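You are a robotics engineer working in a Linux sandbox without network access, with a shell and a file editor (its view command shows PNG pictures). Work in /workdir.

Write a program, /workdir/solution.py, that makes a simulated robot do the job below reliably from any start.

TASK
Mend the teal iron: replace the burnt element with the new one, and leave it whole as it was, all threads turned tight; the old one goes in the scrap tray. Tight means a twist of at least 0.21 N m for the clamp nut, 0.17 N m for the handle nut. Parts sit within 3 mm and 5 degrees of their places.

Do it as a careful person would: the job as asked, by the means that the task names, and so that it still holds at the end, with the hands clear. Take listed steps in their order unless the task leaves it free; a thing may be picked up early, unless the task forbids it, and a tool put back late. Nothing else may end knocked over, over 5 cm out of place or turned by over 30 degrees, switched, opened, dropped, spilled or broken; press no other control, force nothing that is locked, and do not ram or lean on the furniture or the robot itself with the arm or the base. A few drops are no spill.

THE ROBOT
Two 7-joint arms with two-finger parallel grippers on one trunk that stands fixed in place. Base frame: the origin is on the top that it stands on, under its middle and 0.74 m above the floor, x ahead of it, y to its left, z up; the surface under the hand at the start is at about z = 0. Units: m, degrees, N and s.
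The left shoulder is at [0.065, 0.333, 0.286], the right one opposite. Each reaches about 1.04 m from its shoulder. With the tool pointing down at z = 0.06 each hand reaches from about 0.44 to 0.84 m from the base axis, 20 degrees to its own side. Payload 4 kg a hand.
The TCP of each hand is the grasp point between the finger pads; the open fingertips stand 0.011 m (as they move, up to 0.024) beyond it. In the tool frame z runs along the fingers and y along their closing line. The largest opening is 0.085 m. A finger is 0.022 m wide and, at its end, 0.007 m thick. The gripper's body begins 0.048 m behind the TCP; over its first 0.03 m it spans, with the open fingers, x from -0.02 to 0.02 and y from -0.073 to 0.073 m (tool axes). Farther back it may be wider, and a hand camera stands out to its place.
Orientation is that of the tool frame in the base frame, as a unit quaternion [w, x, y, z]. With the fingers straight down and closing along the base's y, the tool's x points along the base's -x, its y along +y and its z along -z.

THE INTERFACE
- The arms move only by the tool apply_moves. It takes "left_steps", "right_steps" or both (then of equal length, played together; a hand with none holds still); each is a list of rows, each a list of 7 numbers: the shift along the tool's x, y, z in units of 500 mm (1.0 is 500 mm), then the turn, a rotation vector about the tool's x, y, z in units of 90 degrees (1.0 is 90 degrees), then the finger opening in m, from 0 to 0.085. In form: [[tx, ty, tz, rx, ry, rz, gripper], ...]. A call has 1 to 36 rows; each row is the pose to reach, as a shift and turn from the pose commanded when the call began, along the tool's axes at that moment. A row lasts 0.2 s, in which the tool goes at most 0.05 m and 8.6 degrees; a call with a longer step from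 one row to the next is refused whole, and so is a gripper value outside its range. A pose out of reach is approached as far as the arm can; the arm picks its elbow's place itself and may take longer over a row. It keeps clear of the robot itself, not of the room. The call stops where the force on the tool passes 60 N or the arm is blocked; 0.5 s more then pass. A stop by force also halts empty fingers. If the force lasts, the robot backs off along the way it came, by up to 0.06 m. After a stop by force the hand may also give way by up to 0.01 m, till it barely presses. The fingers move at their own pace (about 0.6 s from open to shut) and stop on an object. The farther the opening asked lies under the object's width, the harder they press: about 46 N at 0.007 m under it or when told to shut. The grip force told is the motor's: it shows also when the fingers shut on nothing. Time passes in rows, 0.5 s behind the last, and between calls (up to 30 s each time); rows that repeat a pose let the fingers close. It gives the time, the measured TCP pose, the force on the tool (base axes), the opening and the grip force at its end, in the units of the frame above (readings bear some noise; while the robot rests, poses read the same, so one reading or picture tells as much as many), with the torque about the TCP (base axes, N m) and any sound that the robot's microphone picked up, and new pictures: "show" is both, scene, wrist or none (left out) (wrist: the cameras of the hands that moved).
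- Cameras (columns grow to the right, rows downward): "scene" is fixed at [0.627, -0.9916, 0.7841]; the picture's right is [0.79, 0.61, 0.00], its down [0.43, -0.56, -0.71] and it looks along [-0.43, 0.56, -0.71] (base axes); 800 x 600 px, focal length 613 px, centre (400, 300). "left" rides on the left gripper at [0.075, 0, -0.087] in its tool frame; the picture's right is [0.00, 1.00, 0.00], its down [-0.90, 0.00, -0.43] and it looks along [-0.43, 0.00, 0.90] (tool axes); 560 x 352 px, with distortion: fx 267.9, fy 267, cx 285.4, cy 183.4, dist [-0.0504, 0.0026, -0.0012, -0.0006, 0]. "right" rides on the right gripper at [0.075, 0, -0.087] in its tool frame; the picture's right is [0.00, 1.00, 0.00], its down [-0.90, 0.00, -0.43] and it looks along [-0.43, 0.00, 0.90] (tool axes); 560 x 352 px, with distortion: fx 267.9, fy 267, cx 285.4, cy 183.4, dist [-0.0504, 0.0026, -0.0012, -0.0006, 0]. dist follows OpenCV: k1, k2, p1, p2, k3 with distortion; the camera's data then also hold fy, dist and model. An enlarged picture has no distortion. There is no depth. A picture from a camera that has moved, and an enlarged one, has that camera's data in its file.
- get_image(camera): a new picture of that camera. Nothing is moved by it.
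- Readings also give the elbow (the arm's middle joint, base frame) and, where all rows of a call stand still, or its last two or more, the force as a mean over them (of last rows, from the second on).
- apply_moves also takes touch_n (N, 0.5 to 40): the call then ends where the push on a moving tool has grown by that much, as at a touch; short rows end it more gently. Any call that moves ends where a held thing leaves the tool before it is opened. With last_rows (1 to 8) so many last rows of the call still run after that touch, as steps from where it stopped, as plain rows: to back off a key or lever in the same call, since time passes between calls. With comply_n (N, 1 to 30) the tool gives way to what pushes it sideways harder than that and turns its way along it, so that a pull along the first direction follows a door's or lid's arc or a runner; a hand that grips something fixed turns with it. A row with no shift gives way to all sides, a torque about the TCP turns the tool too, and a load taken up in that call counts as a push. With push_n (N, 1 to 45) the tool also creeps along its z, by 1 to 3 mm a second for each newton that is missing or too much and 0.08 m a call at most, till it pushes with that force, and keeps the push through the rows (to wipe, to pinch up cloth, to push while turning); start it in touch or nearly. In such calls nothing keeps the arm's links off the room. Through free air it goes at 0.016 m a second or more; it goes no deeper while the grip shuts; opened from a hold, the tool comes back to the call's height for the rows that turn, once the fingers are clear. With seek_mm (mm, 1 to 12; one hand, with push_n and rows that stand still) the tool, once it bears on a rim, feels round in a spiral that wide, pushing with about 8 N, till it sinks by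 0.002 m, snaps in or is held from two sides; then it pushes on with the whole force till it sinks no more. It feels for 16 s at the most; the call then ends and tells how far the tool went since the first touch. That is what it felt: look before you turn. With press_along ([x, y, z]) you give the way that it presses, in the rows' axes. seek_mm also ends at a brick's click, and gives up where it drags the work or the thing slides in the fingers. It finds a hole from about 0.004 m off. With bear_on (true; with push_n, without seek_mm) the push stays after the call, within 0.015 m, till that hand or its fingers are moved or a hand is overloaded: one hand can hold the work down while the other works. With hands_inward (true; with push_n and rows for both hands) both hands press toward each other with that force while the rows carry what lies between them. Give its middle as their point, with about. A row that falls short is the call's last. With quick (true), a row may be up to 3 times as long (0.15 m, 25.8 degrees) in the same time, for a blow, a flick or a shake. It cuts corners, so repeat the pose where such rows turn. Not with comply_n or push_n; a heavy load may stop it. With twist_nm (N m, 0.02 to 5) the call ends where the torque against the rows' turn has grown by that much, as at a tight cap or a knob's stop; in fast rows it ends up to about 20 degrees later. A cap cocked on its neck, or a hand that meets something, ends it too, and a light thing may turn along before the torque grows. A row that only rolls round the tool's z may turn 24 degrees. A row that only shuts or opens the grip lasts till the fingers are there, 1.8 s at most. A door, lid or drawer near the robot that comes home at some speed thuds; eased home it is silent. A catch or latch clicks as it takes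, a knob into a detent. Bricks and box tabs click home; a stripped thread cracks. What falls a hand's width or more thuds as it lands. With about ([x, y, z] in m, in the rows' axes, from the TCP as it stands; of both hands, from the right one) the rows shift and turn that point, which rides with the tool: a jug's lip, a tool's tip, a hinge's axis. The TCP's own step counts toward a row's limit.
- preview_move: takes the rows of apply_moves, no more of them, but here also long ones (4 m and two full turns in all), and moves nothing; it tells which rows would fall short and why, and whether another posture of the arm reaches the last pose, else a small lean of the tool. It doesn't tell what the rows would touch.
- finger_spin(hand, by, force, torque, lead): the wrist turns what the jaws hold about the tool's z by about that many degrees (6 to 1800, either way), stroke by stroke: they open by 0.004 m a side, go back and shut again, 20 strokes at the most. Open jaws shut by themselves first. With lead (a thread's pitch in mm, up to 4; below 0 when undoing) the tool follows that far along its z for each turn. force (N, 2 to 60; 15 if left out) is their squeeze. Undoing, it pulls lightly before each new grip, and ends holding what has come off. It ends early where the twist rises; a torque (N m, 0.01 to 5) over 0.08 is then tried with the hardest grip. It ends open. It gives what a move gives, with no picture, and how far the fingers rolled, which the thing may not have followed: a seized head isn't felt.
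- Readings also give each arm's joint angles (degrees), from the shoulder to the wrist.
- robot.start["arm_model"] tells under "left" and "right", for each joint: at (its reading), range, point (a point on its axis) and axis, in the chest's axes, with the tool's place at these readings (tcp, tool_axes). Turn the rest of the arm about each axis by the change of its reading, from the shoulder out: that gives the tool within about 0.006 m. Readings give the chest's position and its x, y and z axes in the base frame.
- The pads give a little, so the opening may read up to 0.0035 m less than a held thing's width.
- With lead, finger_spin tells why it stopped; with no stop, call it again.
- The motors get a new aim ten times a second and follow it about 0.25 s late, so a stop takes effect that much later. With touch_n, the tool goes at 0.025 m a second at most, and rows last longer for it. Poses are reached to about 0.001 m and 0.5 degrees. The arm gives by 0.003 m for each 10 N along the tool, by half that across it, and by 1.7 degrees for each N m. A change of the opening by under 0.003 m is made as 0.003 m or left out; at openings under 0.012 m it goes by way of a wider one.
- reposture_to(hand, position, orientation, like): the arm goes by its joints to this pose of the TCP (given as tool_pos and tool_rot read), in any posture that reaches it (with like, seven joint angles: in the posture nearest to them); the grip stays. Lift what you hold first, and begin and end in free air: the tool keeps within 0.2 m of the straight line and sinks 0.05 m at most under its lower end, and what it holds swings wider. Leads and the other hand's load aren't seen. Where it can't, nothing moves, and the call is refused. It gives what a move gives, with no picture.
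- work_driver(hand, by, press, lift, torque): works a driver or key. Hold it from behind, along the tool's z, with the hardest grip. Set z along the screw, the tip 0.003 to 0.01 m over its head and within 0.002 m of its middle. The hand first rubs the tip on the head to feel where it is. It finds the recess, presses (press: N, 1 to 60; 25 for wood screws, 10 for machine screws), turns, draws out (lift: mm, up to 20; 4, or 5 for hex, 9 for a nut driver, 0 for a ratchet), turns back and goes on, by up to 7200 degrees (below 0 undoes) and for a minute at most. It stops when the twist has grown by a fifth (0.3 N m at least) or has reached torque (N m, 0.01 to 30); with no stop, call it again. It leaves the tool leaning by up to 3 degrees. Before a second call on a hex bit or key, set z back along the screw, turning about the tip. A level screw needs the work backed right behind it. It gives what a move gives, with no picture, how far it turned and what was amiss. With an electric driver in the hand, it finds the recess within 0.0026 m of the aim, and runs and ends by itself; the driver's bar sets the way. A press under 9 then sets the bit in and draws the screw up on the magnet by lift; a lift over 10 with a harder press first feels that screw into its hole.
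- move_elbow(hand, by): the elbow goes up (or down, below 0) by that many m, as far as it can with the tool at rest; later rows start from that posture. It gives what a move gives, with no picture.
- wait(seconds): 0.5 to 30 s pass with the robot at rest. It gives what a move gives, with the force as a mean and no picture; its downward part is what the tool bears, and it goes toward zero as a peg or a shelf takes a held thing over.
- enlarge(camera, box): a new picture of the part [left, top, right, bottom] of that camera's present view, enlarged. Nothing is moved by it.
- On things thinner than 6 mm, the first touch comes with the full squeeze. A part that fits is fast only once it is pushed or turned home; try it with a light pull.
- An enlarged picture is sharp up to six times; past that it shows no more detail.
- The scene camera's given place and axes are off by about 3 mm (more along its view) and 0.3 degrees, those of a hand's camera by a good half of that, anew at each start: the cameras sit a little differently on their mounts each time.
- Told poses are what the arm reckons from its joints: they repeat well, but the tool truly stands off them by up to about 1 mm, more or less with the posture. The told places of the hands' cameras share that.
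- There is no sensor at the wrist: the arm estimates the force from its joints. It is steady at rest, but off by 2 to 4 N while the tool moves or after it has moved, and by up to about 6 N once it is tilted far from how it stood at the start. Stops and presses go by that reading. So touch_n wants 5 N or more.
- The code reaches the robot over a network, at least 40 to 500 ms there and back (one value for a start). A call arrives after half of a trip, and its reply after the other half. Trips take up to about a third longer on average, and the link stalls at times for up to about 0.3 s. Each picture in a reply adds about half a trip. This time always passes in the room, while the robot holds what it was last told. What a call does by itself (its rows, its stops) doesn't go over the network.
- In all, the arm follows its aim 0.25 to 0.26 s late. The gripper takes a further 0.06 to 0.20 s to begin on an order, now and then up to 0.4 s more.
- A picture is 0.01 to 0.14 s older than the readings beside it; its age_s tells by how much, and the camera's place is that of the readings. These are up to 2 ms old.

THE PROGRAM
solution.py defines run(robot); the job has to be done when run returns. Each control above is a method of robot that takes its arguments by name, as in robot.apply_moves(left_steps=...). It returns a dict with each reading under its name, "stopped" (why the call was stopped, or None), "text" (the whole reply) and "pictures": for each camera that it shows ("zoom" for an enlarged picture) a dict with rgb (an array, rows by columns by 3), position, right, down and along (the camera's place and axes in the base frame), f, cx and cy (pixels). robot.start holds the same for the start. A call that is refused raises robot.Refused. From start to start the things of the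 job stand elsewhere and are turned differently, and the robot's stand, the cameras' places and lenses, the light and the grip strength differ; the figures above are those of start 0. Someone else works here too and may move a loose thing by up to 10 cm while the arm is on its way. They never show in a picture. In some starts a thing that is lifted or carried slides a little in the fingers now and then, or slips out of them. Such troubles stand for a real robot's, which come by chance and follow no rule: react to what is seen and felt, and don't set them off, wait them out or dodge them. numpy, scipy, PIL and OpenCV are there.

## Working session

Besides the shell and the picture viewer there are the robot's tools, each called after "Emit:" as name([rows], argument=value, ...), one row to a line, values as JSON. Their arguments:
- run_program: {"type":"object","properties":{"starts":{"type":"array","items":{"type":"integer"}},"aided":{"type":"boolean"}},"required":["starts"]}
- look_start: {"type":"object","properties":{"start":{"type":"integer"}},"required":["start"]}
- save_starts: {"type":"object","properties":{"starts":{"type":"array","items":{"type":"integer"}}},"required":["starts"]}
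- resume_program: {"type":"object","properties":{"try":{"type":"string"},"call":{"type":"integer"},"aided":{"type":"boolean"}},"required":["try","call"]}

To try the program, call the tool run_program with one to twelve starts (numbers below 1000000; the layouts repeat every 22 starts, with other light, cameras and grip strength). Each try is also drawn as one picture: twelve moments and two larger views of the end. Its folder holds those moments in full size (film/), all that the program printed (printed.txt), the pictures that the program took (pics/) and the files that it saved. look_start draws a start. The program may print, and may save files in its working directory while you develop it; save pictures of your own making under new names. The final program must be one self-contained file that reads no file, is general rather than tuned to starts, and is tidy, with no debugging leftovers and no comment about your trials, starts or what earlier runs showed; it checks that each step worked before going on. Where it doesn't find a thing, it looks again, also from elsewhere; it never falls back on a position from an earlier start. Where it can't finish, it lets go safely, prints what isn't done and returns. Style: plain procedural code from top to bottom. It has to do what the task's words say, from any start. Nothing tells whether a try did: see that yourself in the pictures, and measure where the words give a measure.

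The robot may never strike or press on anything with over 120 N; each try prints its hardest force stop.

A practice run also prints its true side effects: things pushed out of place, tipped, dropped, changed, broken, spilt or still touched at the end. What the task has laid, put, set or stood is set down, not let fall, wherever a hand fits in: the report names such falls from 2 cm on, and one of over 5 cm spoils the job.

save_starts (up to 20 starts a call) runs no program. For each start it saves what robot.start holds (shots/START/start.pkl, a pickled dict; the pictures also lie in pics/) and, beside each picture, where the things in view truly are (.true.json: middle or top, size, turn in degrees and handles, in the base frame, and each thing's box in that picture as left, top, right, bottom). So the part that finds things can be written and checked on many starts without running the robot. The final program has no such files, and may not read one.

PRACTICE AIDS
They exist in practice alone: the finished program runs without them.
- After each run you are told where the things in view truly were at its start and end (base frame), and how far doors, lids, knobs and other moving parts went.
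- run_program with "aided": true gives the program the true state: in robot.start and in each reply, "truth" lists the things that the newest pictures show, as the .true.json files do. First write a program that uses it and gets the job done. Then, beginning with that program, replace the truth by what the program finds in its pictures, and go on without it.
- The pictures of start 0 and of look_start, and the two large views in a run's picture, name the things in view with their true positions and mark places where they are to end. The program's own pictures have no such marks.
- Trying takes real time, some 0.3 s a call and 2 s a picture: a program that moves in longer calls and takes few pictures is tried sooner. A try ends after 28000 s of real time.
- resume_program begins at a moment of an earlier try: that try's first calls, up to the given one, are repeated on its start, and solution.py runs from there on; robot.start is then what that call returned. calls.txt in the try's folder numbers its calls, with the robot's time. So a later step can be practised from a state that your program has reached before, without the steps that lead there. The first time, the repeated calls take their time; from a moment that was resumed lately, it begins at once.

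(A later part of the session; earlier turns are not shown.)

Emit:
run_program(starts=[4,5,7], aided=true)

```text
start 4: the program ran to its end; ended at 247 s after 91 calls; force stops 0; side effects: di dial is still touched; picture: runs/011_start4/film.png
truly, at the start (base frame, m): new element middle [0.348, -0.031, 0.012], turned -67.0 degrees; iron hood middle [0.486, -0.275, 0.039], turned 135.0 degrees; iron handle middle [0.489, -0.278, 0.091], turned 135.0 degrees; heat knob middle [0.489, -0.278, 0.069], turned 135.0 degrees; handle nut middle [0.529, -0.318, 0.127], turned 135.0 degrees; handle nut middle [0.449, -0.238, 0.127], turned 135.0 degrees; scrap tray top [0.703, -0.429, 0.004], turned 126.0 degrees; leaflet middle [0.277, -0.542, 0.133], turned 147.0 degrees; reel pin middle [0.205, -0.057, 0.044], turned -45.0 degrees; soleplate middle [0.481, -0.27, 0.07], turned 135.0 degrees; reel pin middle [0.169, -0.022, 0.044], turned -45.0 degrees; blue reel middle [0.261, 0.091, 0.021], turned -45.0 degrees; yellow reel middle [0.208, 0.038, 0.021], turned -45.0 degrees; reel pin middle [0.134, 0.014, 0.044], turned -45.0 degrees
truly, at the end (base frame, m): new element middle [0.348, -0.031, 0.012], turned -67.0 degrees; pressure plate middle [0.482, -0.271, 0.024], turned 135.0 degrees; iron hood middle [0.486, -0.275, 0.039], turned 135.0 degrees; iron handle middle [0.624, -0.228, 0.029], turned 136.0 degrees; clamp nut middle [0.49, -0.278, 0.036], turned 135.0 degrees; heat knob middle [0.489, -0.279, 0.108], turned 135.0 degrees; handle nut middle [0.546, -0.15, 0.007], turned 12.0 degrees; handle nut middle [0.51, -0.115, 0.007], turned 7.0 degrees; scrap tray top [0.703, -0.429, 0.004], turned 126.0 degrees; soleplate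 middle [0.482, -0.27, 0.07], turned 135.0 degrees; reel pin middle [0.205, -0.057, 0.044], turned -45.0 degrees; scrap tray middle [0.703, -0.429, 0.011], turned 126.0 degrees; reel pin middle [0.169, -0.022, 0.044], turned -45.0 degrees; yellow reel middle [0.208, 0.038, 0.021], turned -45.0 degrees; blue reel middle [0.261, 0.091, 0.021], turned -45.0 degrees; reel pin middle [0.134, 0.014, 0.044], turned -45.0 degrees

start 5: the program ran to its end; ended at 232 s after 92 calls; force stops 0; side effects: di dial is still touched; picture: runs/011_start5/film.png
truly, at the start (base frame, m): new element middle [0.403, -0.09, 0.012], turned -117.0 degrees; iron hood middle [0.486, -0.275, 0.039], turned 135.0 degrees; iron handle middle [0.489, -0.278, 0.091], turned 135.0 degrees; heat knob middle [0.489, -0.278, 0.069], turned 135.0 degrees; handle nut middle [0.529, -0.318, 0.127], turned 135.0 degrees; handle nut middle [0.449, -0.238, 0.127], turned 135.0 degrees; scrap tray top [0.691, -0.436, 0.004], turned 155.0 degrees; leaflet middle [0.352, -0.528, 0.133], turned 133.0 degrees; soleplate middle [0.481, -0.27, 0.07], turned 135.0 degrees; blue reel middle [0.261, 0.091, 0.021], turned -45.0 degrees; reel pin middle [0.205, -0.057, 0.044], turned -45.0 degrees; yellow reel middle [0.208, 0.038, 0.021], turned -45.0 degrees; scrap tray middle [0.691, -0.436, 0.011], turned 155.0 degrees
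truly, at the end (base frame, m): new element middle [0.403, -0.09, 0.012], turned -117.0 degrees; iron hood middle [0.487, -0.275, 0.039], turned 135.0 degrees; iron handle middle [0.622, -0.229, 0.029], turned 135.0 degrees; clamp nut middle [0.489, -0.278, 0.036], turned 135.0 degrees; heat knob middle [0.489, -0.277, 0.111], turned 134.0 degrees; handle nut middle [0.546, -0.15, 0.007], turned 11.0 degrees; handle nut middle [0.511, -0.114, 0.007], turned -10.0 degrees; scrap tray top [0.691, -0.436, 0.004], turned 155.0 degrees; soleplate middle [0.481, -0.27, 0.07], turned 135.0 degrees; reel pin middle [0.205, -0.057, 0.044], turned -45.0 degrees; leaflet middle [0.352, -0.528, 0.133], turned 133.0 degrees; scrap tray middle [0.691, -0.436, 0.011], turned 155.0 degrees; reel pin middle [0.169, -0.022, 0.044], turned -45.0 degrees; yellow reel middle [0.208, 0.038, 0.021], turned -45.0 degrees; blue reel middle [0.261, 0.091, 0.021], turned -45.0 degrees; reel pin middle [0.134, 0.014, 0.044], turned -45.0 degrees

start 7: the program ran to its end; ended at 234 s after 91 calls; force stops 0; side effects: di dial is still touched; picture: runs/011_start7/film.png
truly, at the start (base frame, m): new element middle [0.352, -0.055, 0.012], turned -35.0 degrees; iron hood middle [0.487, -0.274, 0.039], turned 135.0 degrees; iron handle middle [0.489, -0.277, 0.091], turned 135.0 degrees; heat knob middle [0.489, -0.277, 0.069], turned 135.0 degrees; handle nut middle [0.53, -0.317, 0.127], turned 135.0 degrees; handle nut middle [0.449, -0.237, 0.127], turned 135.0 degrees; scrap tray top [0.631, -0.418, 0.004], turned 129.0 degrees; leaflet middle [0.303, -0.512, 0.133], turned 146.0 degrees; scrap tray middle [0.631, -0.418, 0.011], turned 129.0 degrees;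 soleplate middle [0.481, -0.269, 0.07], turned 135.0 degrees; grip pillar middle [0.707, -0.608, 0.023], turned -45.0 degrees; wooden grip middle [0.672, -0.693, 0.012], turned 135.0 degrees; brass nut middle [0.757, -0.558, 0.007], turned -45.0 degrees; blue reel middle [0.262, 0.092, 0.021], turned -45.0 degrees; reel pin middle [0.205, -0.056, 0.044], turned -45.0 degrees; grip pillar middle [0.757, -0.657, 0.023], turned -45.0 degrees
truly, at the end (base frame, m): new element middle [0.352, -0.055, 0.012], turned -35.0 degrees; pressure plate middle [0.482, -0.27, 0.025], turned 135.0 degrees; iron hood middle [0.487, -0.273, 0.039], turned 136.0 degrees; iron handle middle [0.624, -0.228, 0.029], turned 135.0 degrees; clamp nut middle [0.49, -0.278, 0.036], turned 135.0 degrees; heat knob middle [0.488, -0.278, 0.107], turned 136.0 degrees; handle nut middle [0.546, -0.15, 0.007], turned 11.0 degrees; handle nut middle [0.511, -0.115, 0.007], turned -15.0 degrees; scrap tray top [0.631, -0.418, 0.004], turned 129.0 degrees; soleplate middle [0.481, -0.269, 0.07], turned 135.0 degrees; scrap tray middle [0.631, -0.418, 0.011], turned 129.0 degrees; reel pin middle [0.205, -0.056, 0.044], turned -45.0 degrees; leaflet middle [0.303, -0.512, 0.133], turned 146.0 degrees; reel pin middle [0.17, -0.021, 0.044], turned -45.0 degrees; yellow reel middle [0.209, 0.039, 0.021], turned -45.0 degrees; blue reel middle [0.262, 0.092, 0.021], turned -45.0 degrees
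```

```bash
cd /workdir; cut -c1-170 runs/011_start4/log.txt | sed 's/apply_ //' | head -32; echo; for i in 4 5 7; do tail -n 22 runs/011_start$i/log.txt | cut -c1-150 | sed 's/apply_ //; s/ T\[[^]]*\]//; s/ q\[[^]]*\]//'; echo; done
```

```text
1 [3.2] l  p[0.3308, 0.2496, 0.3598] F[-0.3, -0.3, -0.5] T[0.02, -0.17, 0.02] w0.0853 g0.1 q[20, -4, 4, 101, 0, 83, 143]  
2 [6.3] r  p[0.5302, -0.3187, 0.1901] F[1.8, 1.4, -1.0] T[-0.19, 0.37, 0.11] w0.0359 g0.1 q[7, 28, 8, 92, -4, 60, -122]  
3 [8.2] r  p[0.5303, -0.3175, 0.1469] F[0.8, 0.7, -0.8] T[-0.12, 0.0, 0.16] w0.0356 g0.1 q[7, 31, 8, 96, -5, 54, -122]  
4 [13.9] r  p[0.5309, -0.3185, 0.1474] F[2.2, -2.8, 1.6] T[-0.18, 0.18, 0.12] w0.0244 g45.2 q[-38, 58, -79, 94, 58, 78, 106]  
5 [19.2] r  p[0.53, -0.3179, 0.1466] F[1.1, 1.5, -0.7] T[-0.21, 0.16, 0.09] w0.0364 g0.0 q[44, 55, 82, 97, -56, 79, -78]  
6 [24.4] r  p[0.5295, -0.3179, 0.1481] F[0.5, -0.1, 1.9] T[0.14, 0.23, 0.25] w0.0247 g45.0 q[-37, 54, -73, 94, 54, 74, 108]  
7 [29.4] r  p[0.5303, -0.3178, 0.1471] F[-0.3, -0.2, 0.9] T[0.06, -0.19, 0.14] w0.0356 g0.1 q[44, 56, 83, 97, -56, 80, -78]  
8 [34.7] r  p[0.5301, -0.3183, 0.1487] F[1.1, -1.9, 2.5] T[0.1, 0.37, 0.13] w0.0244 g44.8 q[-38, 56, -76, 94, 56, 77, 107]  
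9 [39.6] r  p[0.5307, -0.3173, 0.1481] F[1.0, 1.5, -0.7] T[-0.26, 0.12, 0.19] w0.0364 g0.0 q[44, 55, 81, 97, -55, 78, -78]  
10 [44.8] r  p[0.5302, -0.3179, 0.1493] F[-0.3, 0.0, 1.0] T[0.06, 0.09, 0.06] w0.0244 g45.6 q[-37, 54, -74, 94, 54, 74, 109]  
11 [49.7] r  p[0.5303, -0.3179, 0.1488] F[2.8, -0.6, -0.2] T[0.15, 0.41, 0.14] w0.0364 g0.1 q[44, 54, 81, 97, -55, 78, -78]  
12 [54.8] r  p[0.5297, -0.3184, 0.1498] F[-0.3, -1.1, -2.7] T[0.31, 0.11, 0.02] w0.0247 g44.8 q[-37, 54, -74, 94, 54, 75, 108]  
13 [59.8] r  p[0.5299, -0.3182, 0.1502] F[1.8, -0.2, -1.0] T[0.15, 0.18, 0.05] w0.0356 g0.0 q[44, 53, 80, 97, -54, 77, -79]  
14 [65.0] r  p[0.5302, -0.3183, 0.1517] F[-0.9, -1.9, 1.1] T[0.09, 0.1, 0.06] w0.0247 g45.1 q[-38, 58, -79, 94, 58, 79, 106]  
15 [66.4] r  p[0.5304, -0.3178, 0.1519] F[2.4, -2.5, -5.5] T[0.14, 0.12, 0.1] w0.0247 g45.1 q[-38, 58, -79, 93, 58, 79, 106]  
   truth handle nut [0.53, -0.318, 0.132] [0.025, 0.025, 0.014] 14.0 0 [0.125, 0.139]
   truth handle nut [0.449, -0.238, 0.127] [0.025, 0.025, 0.014] 135.0 0 [0.12, 0.134]
done 1680
17 [67.8] r  p[0.5303, -0.318, 0.1517] F[3.2, -2.5, -0.2] T[0.23, 0.12, 0.12] w0.0247 g44.3 q[-38, 58, -79, 94, 58, 79, 106]  
18 [73.0] r  p[0.5296, -0.3177, 0.1505] F[2.3, 0.3, -0.9] T[0.08, 0.26, 0.1] w0.0364 g0.1 q[44, 54, 81, 97, -54, 78, -79]  
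19 [78.2] r  p[0.5296, -0.3183, 0.152] F[-0.1, -0.7, -0.2] T[0.12, 0.25, 0.07] w0.0244 g44.7 q[-37, 54, -75, 94, 54, 75, 108]  
20 [79.6] r  p[0.5296, -0.3183, 0.152] F[2.0, -0.3, -7.7] T[0.1, 0.19, 0.12] w0.0244 g44.9 q[-37, 54, -75, 94, 54, 75, 108]  
   truth handle nut [0.53, -0.318, 0.132] [0.025, 0.025, 0.014] -67.0 0 [0.125, 0.139]
   truth handle nut [0.449, -0.238, 0.127] [0.025, 0.025, 0.014] 135.0 0 [0.12, 0.134]
done 1960
22 [80.9] r  p[0.5296, -0.3183, 0.152] F[0.3, -0.9, -1.1] T[0.1, 0.22, 0.11] w0.0244 g44.9 q[-37, 54, -75, 94, 54, 75, 108]  
23 [85.9] r  p[0.53, -0.3173, 0.1516] F[1.5, -0.8, -0.6] T[0.11, 0.14, 0.17] w0.0364 g0.0 q[44, 51, 77, 97, -52, 76, -81]  
24 [91.1] r  p[0.5303, -0.3183, 0.1529] F[1.4, -0.4, 1.3] T[-0.11, 0.3, 0.18] w0.0247 g44.2 q[-38, 56, -76, 94, 56, 77, 108]  
25 [92.5] r  p[0.5298, -0.318, 0.1547] F[2.6, 1.0, -1.4] T[-0.15, 0.25, 0.14] w0.0247 g44.8 q[-38, 55, -77, 94, 55, 77, 108]  
   truth handle nut [0.53, -0.318, 0.135] [0.025, 0.025, 0.014] -148.0 0 [0.128, 0.142]
   truth handle nut [0.449, -0.238, 0.127] [0.025, 0.025, 0.014] 135.0 0 [0.12, 0.134]
done 2240

72 [219.4] r  p[0.6232, -0.2276, 0.0586] F[3.1, 0.2, 0.4] w0.0499 g0.0  
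73 [221.1] r  p[0.623, -0.2281, 0.1995] F[2.4, 0.6, -2.4] w0.0499 g0.0  
   truth iron handle [0.624, -0.228, 0.029] [0.148, 0.029, 0.058] 136.0 0 [0.0, 0.058]
   truth handle nut [0.546, -0.15, 0.007] [0.025, 0.025, 0.014] 12.0 0 [0.0, 0.014]
   truth handle nut [0.51, -0.115, 0.007] [0.025, 0.025, 0.014] 7.0 0 [0.0, 0.014]
75 [223.9] r  p[0.4886, -0.2776, 0.0854] F[1.2, 0.7, -0.1] w0.0499 g0.0  
76 [227.5] l  p[0.3765, -0.1627, 0.1943] F[0.3, 1.1, -2.2] w0.0185 g0.1  
77 [230.6] l  p[0.45, -0.2375, 0.0931] F[-0.7, 0.5, 0.1] w0.0185 g0.1  
78 [233.0] l {'touch_n': 8} p[0.4505, -0.2371, 0.0868] F[-1.1, -0.3, 1.7] w0.0185 g0.1 stop
81 [235.2] l  p[0.4505, -0.2374, 0.0867] F[0.2, 0.0, 4.5] w0.0185 g0.7  
82 [237.1] r  p[0.4889, -0.2773, 0.0857] F[1.2, 0.7, -0.4] w0.0359 g45.5  
83 [238.4] r  p[0.4889, -0.2773, 0.0857] F[2.6, 0.5, -9.4] w0.0359 g44.6  
    left F [-0.1, -0.1, 4.8] [0.4504, -0.2375, 0.0867]
84 [239.8] r  p[0.4885, -0.2775, 0.0869] F[1.5, -0.3, -16.1] w0.0359 g44.7  
    left F [-0.4, 0.0, 5.4] [0.45, -0.2377, 0.0874]
85 [241.1] r  p[0.4889, -0.2778, 0.0955] F[1.4, 0.8, 1.0] w0.0359 g44.9  ['heard: pop']
    left F [-0.7, -0.4, 5.2] [0.4496, -0.2376, 0.0866]
   truth iron hood [0.486, -0.276, 0.039] [0.22, 0.109, 0.046] 135.0 0 [0.016, 0.062]
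   truth heat knob [0.489, -0.278, 0.079] [0.036, 0.036, 0.014] 135.0 0 [0.071, 0.086]
   truth soleplate [0.482, -0.27, 0.07] [0.209, 0.112, 0.124] 135.0 0 [0.008, 0.132]
88 [244.8] l  p[0.3487, -0.1378, 0.2383] F[-0.2, 0.8, -0.8] w0.0185 g0.0  
89 [245.8] r  p[0.4887, -0.2782, 0.125] F[0.4, -0.5, -1.2] w0.0359 g44.6  

   truth iron handle [0.622, -0.229, 0.029] [0.148, 0.029, 0.058] 135.0 0 [0.0, 0.058]
   truth handle nut [0.546, -0.15, 0.007] [0.025, 0.025, 0.014] 11.0 0 [0.0, 0.014]
   truth handle nut [0.511, -0.114, 0.007] [0.025, 0.025, 0.014] -10.0 0 [0.0, 0.014]
75 [211.3] r  p[0.4896, -0.2766, 0.0876] F[-1.9, -0.2, -0.6] w0.0499 g0.0  
76 [215.0] l  p[0.3757, -0.1621, 0.1943] F[-2.3, 2.0, -1.1] w0.0183 g0.0  
77 [217.9] l  p[0.4508, -0.237, 0.0936] F[-1.6, 1.0, -1.0] w0.0183 g0.1  
78 [220.0] l {'touch_n': 8} p[0.4503, -0.2372, 0.0868] F[-0.9, 1.9, 1.7] w0.0183 g0.0 sto
81 [221.4] l  p[0.4507, -0.2372, 0.0867] F[-2.3, 1.5, 5.2] w0.0183 g0.1  
82 [223.2] r  p[0.4894, -0.2769, 0.0876] F[-2.1, -0.5, -1.4] w0.036 g49.9  
83 [224.4] r  p[0.4893, -0.2769, 0.0876] F[-0.7, -0.4, -10.4] w0.036 g51.5  
    left F [-2.4, 1.4, 5.4] [0.4507, -0.2372, 0.0866]
84 [225.5] r  p[0.4889, -0.277, 0.0887] F[-0.8, -0.6, -17.3] w0.036 g51.1  
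    left F [-2.3, 1.7, 6.2] [0.4511, -0.2373, 0.0873]
85 [226.7] r  p[0.4888, -0.2769, 0.0903] F[-1.7, 0.1, -19.5] w0.036 g50.4  
    left F [-2.4, 3.0, 6.9] [0.4508, -0.2374, 0.0881]
86 [228.6] r  p[0.4892, -0.2766, 0.0988] F[-0.9, 0.4, -0.7] w0.036 g50.4  ['heard: pop']
    left F [-2.7, 2.3, 6.4] [0.4509, -0.2371, 0.0866]
   truth iron hood [0.487, -0.275, 0.039] [0.22, 0.109, 0.046] 135.0 0 [0.016, 0.062]
   truth heat knob [0.489, -0.277, 0.081] [0.036, 0.036, 0.014] 134.0 1 [0.073, 0.088]
   truth soleplate [0.481, -0.27, 0.07] [0.209, 0.112, 0.124] 135.0 0 [0.008, 0.132]
89 [231.3] l  p[0.3494, -0.137, 0.2396] F[0.3, 0.0, -1.5] w0.0183 g0.0  
90 [232.0] r  p[0.4889, -0.2769, 0.1295] F[-2.6, -1.4, -0.8] w0.036 g50.1  

72 [208.1] r  p[0.6237, -0.2271, 0.0603] F[-1.3, 1.0, 0.6] w0.0499 g0.2  
73 [210.4] r  p[0.6233, -0.2276, 0.2] F[-2.8, 2.0, -1.2] w0.0499 g0.1  
   truth iron handle [0.624, -0.228, 0.029] [0.148, 0.029, 0.058] 135.0 0 [0.0, 0.058]
   truth handle nut [0.546, -0.15, 0.007] [0.025, 0.025, 0.014] 11.0 0 [0.0, 0.014]
   truth handle nut [0.511, -0.115, 0.007] [0.025, 0.025, 0.014] -15.0 0 [0.0, 0.014]
75 [213.5] r  p[0.4898, -0.2781, 0.0875] F[-0.8, 1.3, 0.6] w0.0499 g0.0  
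76 [217.0] l  p[0.3752, -0.1622, 0.1938] F[1.8, -2.1, -1.2] w0.0179 g0.1  
77 [219.3] l  p[0.4505, -0.2376, 0.092] F[0.1, -1.6, 0.9] w0.0179 g0.2  
78 [221.5] l {'touch_n': 8} p[0.4503, -0.2374, 0.0867] F[-0.1, -1.1, 1.8] w0.0179 g0.0 stopp
81 [223.3] l  p[0.4506, -0.2374, 0.0866] F[0.6, -1.6, 4.6] w0.0179 g0.0  
82 [225.1] r  p[0.4897, -0.278, 0.0875] F[-0.7, 1.2, 0.6] w0.0359 g37.6  
83 [226.4] r  p[0.4897, -0.278, 0.0875] F[0.7, 1.1, -8.4] w0.0359 g38.0  
    left F [0.4, -1.7, 4.9] [0.4506, -0.2374, 0.0866]
84 [227.8] r  p[0.4894, -0.2782, 0.0886] F[-0.2, 1.6, -15.3] w0.0359 g38.0  
    left F [0.1, -1.5, 5.8] [0.4504, -0.2374, 0.0875]
85 [229.8] r  p[0.4899, -0.2781, 0.0956] F[0.0, 1.2, 1.1] w0.0359 g37.5  ['heard: pop']
    left F [1.4, -1.0, 3.6] [0.4506, -0.2368, 0.0867]
   truth iron hood [0.487, -0.273, 0.039] [0.22, 0.109, 0.046] 136.0 0 [0.016, 0.062]
   truth heat knob [0.489, -0.278, 0.077] [0.036, 0.036, 0.014] 136.0 1 [0.07, 0.085]
   truth soleplate [0.482, -0.269, 0.07] [0.209, 0.112, 0.124] 135.0 0 [0.008, 0.132]
88 [232.7] l  p[0.3491, -0.1363, 0.2395] F[1.5, -3.0, -0.9] w0.0179 g0.0  
89 [233.6] r  p[0.4885, -0.278, 0.1255] F[0.4, 1.0, -2.5] w0.0359 g37.8  
```

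```bash
cd /workdir; ls; ls runs | tail -20; cat dev/lib.py; cat mk.sh; cat kin.py; cat dev/cam.py
```

```text
dev
kin.py
mk.sh
mont.py
pics
runs
shots
solution.py
start0
003_start4
004_start3
005_start3
006_start3
007_start3
008_start3
009_start1
009_start18
009_start20
009_start4
009_start5
009_start7
010_start4
010_start5
010_start7
011_start4
011_start5
011_start7
import numpy as np, pickle, time, json
from scipy.spatial.transform import Rotation as Rot
np.set_printoptions(precision=4,suppress=True,linewidth=200)
S={}; Z=np.array([0,0,1.])
def log(*a):
    with open('log.txt','a') as f: print(*a,file=f)
def init(robot):
    S['robot']=robot; S['r']=dict(robot.start); S['grip']={}; S['cmd']={}; S['n']=0; S['truth']={}
    for h in ('left','right'):
        S['grip'][h]=min(0.085,robot.start[h+'_gripper_width']) if robot.start[h+'_grasp_force']<3 else 0.0
        S['cmd'][h]=pose(h)
def call(name,quiet=False,**k):
    try: r=getattr(S['robot'],name)(**k)
    except S['robot'].Refused as e:
        log('REFUSED',name,e); raise
    S['r'].update(r); S['n']+=1
    if not quiet and name not in('enlarge','get_image'):
        ks={a:b for a,b in k.items() if 'steps' not in a}
        h=k.get('hand') or ('left' if 'left_steps' in k else 'right')
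        extra=[l for l in r['text'].split('\n') if not l.startswith(("left_","right_","time","chest","left joints","right joints","stop"))]
        R=S['r']
        log(f"{S['n']} [{R['time']:.1f}] {h[0]} {name[:6]} {ks or ''} p{R[h+'_tool_pos']} F{R[h+'_wrist_force']} T{R[h+'_ft_torque']} w{R[h+'_gripper_width']} g{R[h+'_grasp_force']} q{[round(x) for x in R[h+'_joint angles']]} {(r['stopped'] or '')[:110]} {extra or ''}")
        if r['stopped'] or name!='apply_moves' and name!='wait' or 'push_n' in k or 'out of reach' in r['text']: S['cmd'][h]=pose(h)
    return r
def pose(h):
    w,x,y,z=S['r'][h+'_tool_rot']
    return np.array(S['r'][h+'_tool_pos']),Rot.from_quat([x,y,z,w]).as_matrix()
def Rz(a): return Rot.from_euler('z',a,degrees=True).as_matrix()
def Ry(a): return Rot.from_euler('y',a,degrees=True).as_matrix()
def Rx(a): return Rot.from_euler('x',a,degrees=True).as_matrix()
def down(yaw,lean=0,side=0):
    return Rz(yaw)@np.diag([1.,-1,-1])@Ry(lean)@Rx(side)
def rows_to(p0,R0,way,grip,step=0.04,turn=8):
    rows=[];pa,Ra=p0,R0
    for p,R in way:
        rv=Rot.from_matrix(Ra.T@R).as_rotvec()
        n=int(max(1,np.ceil(np.linalg.norm(p-pa)/step),np.ceil(np.degrees(np.linalg.norm(rv))/turn)))
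        for i in range(1,n+1):
            rows.append((pa+(p-pa)*i/n,Ra@Rot.from_rotvec(rv*i/n).as_matrix()))
        pa,Ra=p,R
    return rows
def play(h,rows,**k):
    r=None
    while rows:
        p0,R0=S['cmd'][h]; part=rows[:36]; rows=rows[36:]
        steps=[[*map(float,R0.T@(p-p0)/0.5),*map(float,np.degrees(Rot.from_matrix(R0.T@R).as_rotvec())/90),float(g)] for p,R,g in part]
        S['cmd'][h]=part[-1][:2]; S['grip'][h]=part[-1][2]
        r=call('apply_moves',**{h+'_steps':steps},**k)
        if 'out of reach' in r['text'] or (r['stopped'] and not ('touch_n' in k or 'twist_nm' in k)): raise RuntimeError(r['text'][-300:])
        if r is None or r['stopped']: return r
    return r
def go(h,*way,grip=None,step=0.04,turn=8,hold=0,**k):
    if grip is not None: S['grip'][h]=grip
    rows=rows_to(*S['cmd'][h],[(np.array(p,float),R) for p,R in way],grip,step,turn); rows+=[rows[-1]]*hold
    return play(h,[(p,R,S['grip'][h]) for p,R in rows],**k)
def shift(h,d,**k):
    p,R=S['cmd'][h]; return go(h,(p+np.array(d),R),**k)
def grip(h,g,n=1,**k):
    return play(h,[(*S['cmd'][h],g)]*n,**k)
def truth(names=(),cam='scene'):
    r=call('get_image',camera=cam)
    T=[t for t in r.get('truth',[]) if 'centre' in t]
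    for t in T:
        if any(n in t['name'] for n in names): log('   truth',*t.values())
    return T
def campose(h):
    p,R=pose(h)
    return p+R@np.array([0.075,0,-0.087]),R@np.array([[0,1,0],[-0.903,0,-0.43],[-0.43,0,0.903]]).T
def zoom(cam,P,half):
    if cam=='scene':
        c=S.get('scene')
        if c is None: c=S['scene']=call('get_image',camera='scene')['pictures']['scene']
        o=c['position'];A=np.array([c['right'],c['down'],c['along']]).T;f,cx,cy=c['f'],c['cx'],c['cy'];W,H=800,600
    else:
        o,A=campose(cam);f,cx,cy=268,283,180;W,H=560,352
    v=A.T@(np.array(P)-o);u=cx+f*v[0]/v[2];w=cy+f*v[1]/v[2]
    hw=min(W/2,max(W/12,f*half/v[2]));hh=hw*H/W
    u=np.clip(u,hw,W-hw);w=np.clip(w,hh,H-hh)
    return call('enlarge',camera=cam,box=[int(u-hw),int(w-hh),int(u+hw),int(w+hh)])
def view(h,P,yaw,dist,lean=0,**k):
    R=down(yaw,lean); al=R@np.array([-0.43,0,0.903])
    return go(h,(np.array(P)-al*dist-R@np.array([0.075,0,-0.087]),R),**k)
def frame(c,yaw):
    c=np.array([*c[:2],0.]); u=Rz(yaw)[:,0]; v=Rz(yaw)[:,1]
    return lambda a,b,z:c+a*u+b*v+z*Z
def yaw_of(h):
    R=S['cmd'][h][1]; return np.degrees(np.arctan2(R[1,0],R[0,0]))
def roll(p,a,b,g,dz=0,per=23.5):
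    n=int(np.ceil(abs(b-a)/per)); return [(p+Z*dz*i/n,down(a+(b-a)*i/n),g) for i in range(1,n+1)]
def lower(h,z,**k):
    p,R=S['cmd'][h]
    if p[2]>z+0.008: go(h,((p[0],p[1],z+0.008),R))
    return go(h,((p[0],p[1],z-0.006),R),touch_n=6,step=0.002,**k)
#!/bin/sh
cat /workdir/dev/lib.py - > /workdir/solution.py
import numpy as np, pickle
from scipy.spatial.transform import Rotation as Rot
def model(s,h):
    m=s['arm_model'][h]; C=np.array(s['chest axes']).T; c=np.array(s['chest position'])
    return dict(at=np.radians(m['at']),rng=np.radians(m['range']),P=np.array(m['point'])@C.T+c,A=np.array(m['axis'])@C.T,tcp=C@np.array(m['tcp'])+c,R=C@np.array(m['tool_axes']).T)
def fk(M,q):
    R=np.eye(3);t=np.zeros(3);P=[];A=[]
    for i in range(7):
        p=R@M['P'][i]+t;a=R@M['A'][i];a/=np.linalg.norm(a);P.append(p);A.append(a)
        Q=Rot.from_rotvec(a*(q[i]-M['at'][i])).as_matrix()
        R=Q@R;t=Q@(t-p)+p
    return R@M['tcp']+t,R@M['R'],np.array(P),np.array(A)
def ik(M,p,R,q0,n=200):
    q=q0.copy()
    for _ in range(n):
        x,Q,P,A=fk(M,q)
        e=np.r_[p-x,0.3*Rot.from_matrix(R@Q.T).as_rotvec()]
        if np.linalg.norm(e)<1e-5:break
        J=np.r_[np.cross(A,x-P).T,0.3*A.T]
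        for k in range(2):
            d=J.T@np.linalg.solve(J@J.T+1e-5*np.eye(6),e)
            bad=((q<=M['rng'][:,0]+1e-6)&(d<0))|((q>=M['rng'][:,1]-1e-6)&(d>0))
            J[:,bad]=0
        d*=min(1,0.2/np.abs(d).max())
        q=np.clip(q+d,M['rng'][:,0],M['rng'][:,1])
    return q,np.linalg.norm(e)
if __name__=='__main__':
    s=pickle.load(open('shots/0/start.pkl','rb'))
    for h in ('left','right'):
        M=model(s,h)
        x,R,P,A=fk(M,np.zeros(7));print(h,np.round(P,4),np.round(A,3),x,np.round(R,3),sep='\n')
    D=np.diag([-1.,1,-1])
    for nm,c,yaw in (('A',(0.15,-0.542),90),('B',(0.489,-0.278),135),('C',(0.2,-0.342),90),('D',(0.2,-0.292),90),('E',(0.2,-0.242),90)):
        u=np.array([np.cos(np.radians(yaw)),np.sin(np.radians(yaw))])
        for pn,d,z in (('rear nut',-0.057,0.145),('front nut',0.057,0.145),('rear nut up',-0.057,0.19),('clamp',0,0.052),('knob',0,0.087),('hi',0,0.2)):
            p=np.r_[c+u*d,z];o=[]
            for h in ('left','right'):
                M=model(s,h);q,e=ik(M,p,D,M['at'])
                w=p+[0,0,0.3095]-M['P'][1]
                o.append(f'{h} e={e*1000:5.1f} d={np.linalg.norm(w):.3f} {np.round(np.degrees(q)).astype(int)}')
            print(nm,pn.ljust(12),*o)
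import numpy as np, json, cv2
from PIL import Image
np.set_printoptions(precision=4,suppress=True,linewidth=200)
def load(f):
    c=json.load(open(f.replace('.png','.json'))); c={k:(np.array(v) if isinstance(v,list) else v) for k,v in c.items()}
    c['rgb']=np.array(Image.open(f).convert('RGB')); return c
def ray(c,u,v): return c['along']+c['right']*(u-c['cx'])/c['f']+c['down']*(v-c['cy'])/c['f']
def hit(c,u,v,n,d):
    r=ray(c,u,v); return c['position']+r*(d-np.dot(n,c['position']))/np.dot(n,r)
def proj(c,P):
    d=np.asarray(P)-c['position']; z=d@c['along']; x=d@c['right']/z; y=d@c['down']/z
    if 'dist' in c:
        k1,k2,p1,p2,k3=c['dist']; r=x*x+y*y; s=1+k1*r+k2*r*r
        x,y=x*s+2*p1*x*y+p2*(r+2*x*x),y*s+p1*(r+2*y*y)+2*p2*x*y
    return np.stack([c['cx']+c['f']*x,c['cy']+c.get('fy',c['f'])*y],-1)
def ortho(c,o,yaw,z,ur,vr,res):
    a=np.radians(yaw);U=np.array([np.cos(a),np.sin(a),0]);V=np.array([-np.sin(a),np.cos(a),0])
    us=np.arange(ur[0],ur[1],res);vs=np.arange(vr[1],vr[0],-res)
    P=np.array([o[0],o[1],z])+us[None,:,None]*U+vs[:,None,None]*V
    m=proj(c,P).astype(np.float32)
    m[(P-c['position'])@c['along']<0.01]=-5
    return cv2.remap(c['rgb'],m[...,0]-.5,m[...,1]-.5,cv2.INTER_LINEAR)
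def grid(im,ur,vr,res,step):
    im=im.copy()
    for u in np.arange(np.ceil(ur[0]/step)*step,ur[1],step):
        x=int(round((u-ur[0])/res)); im[::4,min(x,im.shape[1]-1)]=(255,0,255); cv2.putText(im,f'{u*1000:.0f}',(x+2,12),0,0.4,(0,0,255))
    for v in np.arange(np.ceil(vr[0]/step)*step,vr[1],step):
        y=int(round((vr[1]-v)/res)); im[min(y,im.shape[0]-1),::4]=(255,0,255); cv2.putText(im,f'{v*1000:.0f}',(2,y-2),0,0.4,(0,0,255))
    return im
```

```bash
cd /workdir; sed -n '/^def run/,$p' solution.py; ls runs/011_start4/pics | tail -12; tail -8 runs/011_start4/calls.txt; cat mont.py
```

```text
def run(robot):
    init(robot); h='right'
    go('left',((0.33,0.25,0.36),down(200)))
    F=frame((0.4893,-0.2775),135)
    for k,u in enumerate((-0.057,0.057)):
        go(h,(F(u,0,0.19),down(235)),grip=0.036)
        go(h,(F(u,0,0.1465),down(235)))
        undo(h,F(u,0,0.1465),235,515,0.036,4.5,0.02 if k else 0)
        shift(h,(0,0,0.02))
        p=S['cmd'][h][0]; play(h,roll(p,515,315,0))
        go(h,(F(0.05+0.05*k,-0.13,0.17),down(315)),step=0.03)
        lower(h,0.0265); grip(h,0.036); shift(h,(0,0,0.16))
    go(h,(F(0,0,0.19),down(315)),(F(0,0,0.122),down(315)),grip=0.045)
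    grip(h,0); shift(h,(0,0,0.08),step=0.015,show='wrist')
    go(h,(F(-0.06,-0.13,0.2),down(315)),step=0.03); lower(h,0.06); grip(h,0.05); shift(h,(0,0,0.14))
    truth(['handle'])
    go(h,(F(0,0,0.2),down(315)),(F(0,0,0.087),down(315)))
    R=down(135,-45); p=F(0.04,0,0.062)-R[:,2]*0.024+Z*0.009
    go('left',(p-R[:,2]*0.15,R),grip=0.018)
    go('left',(p-R[:,2]*0.03+Z*0.005,R),(p+Z*0.005,R),step=0.02)
    go('left',(p-Z*0.01,R),touch_n=8,step=0.002)
    zoom('scene',F(0,0,0.12),0.13)
    shift('left',(0,0,-0.003),hold=2)
    grip(h,0)
    for i in range(12):
        shift(h,(0,0,0.003),hold=2)
        log('    left F',S['r']['left_wrist_force'],S['r']['left_tool_pos'])
        if i>1 and S['r']['right_wrist_force'][2]>-4: break
    truth(['hood','knob','sole'])
    zoom('scene',F(0,0,0.08),0.05)
    go('left',(p+Z*0.01,R),(p-R[:,2]*0.2+Z*0.01,R))
    shift(h,(0,0,0.03)); zoom('scene',F(0,0,0.08),0.05); zoom(h,F(0,0,0.07),0.03)
105_scene.json
105_scene.png
106_zoom.json
106_zoom.png
112_scene.json
112_scene.png
113_zoom.json
113_zoom.png
116_zoom.json
116_zoom.png
117_zoom.json
117_zoom.png
84 239.8 s apply_moves
85 241.1 s apply_moves
86 241.4 s get_image
87 241.8 s enlarge
88 244.8 s apply_moves
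89 245.8 s apply_moves
90 246.0 s enlarge
91 246.4 s enlarge
import sys
from PIL import Image, ImageDraw
out=sys.argv[1]; n=int(sys.argv[2]); w=int(sys.argv[3]); fs=sys.argv[4:]
ims=[Image.open(f).convert('RGB') for f in fs]
h=max(int(w*i.height/i.width) for i in ims)
W=Image.new('RGB',(n*w,h*((len(ims)+n-1)//n)))
for j,i in enumerate(ims):
    W.paste(i.resize((w,int(w*i.height/i.width)),Image.LANCZOS),((j%n)*w,(j//n)*h))
    ImageDraw.Draw(W).text(((j%n)*w+3,(j//n)*h+3),fs[j].split('/')[-1],fill=(255,0,255))
W.save(out)
```

```bash
cd /workdir; P=runs/011_start4/pics; python3 mont.py pics/m.png 2 760 $P/106_zoom.png $P/113_zoom.png $P/116_zoom.png $P/117_zoom.png
```

```text
(no output)
```

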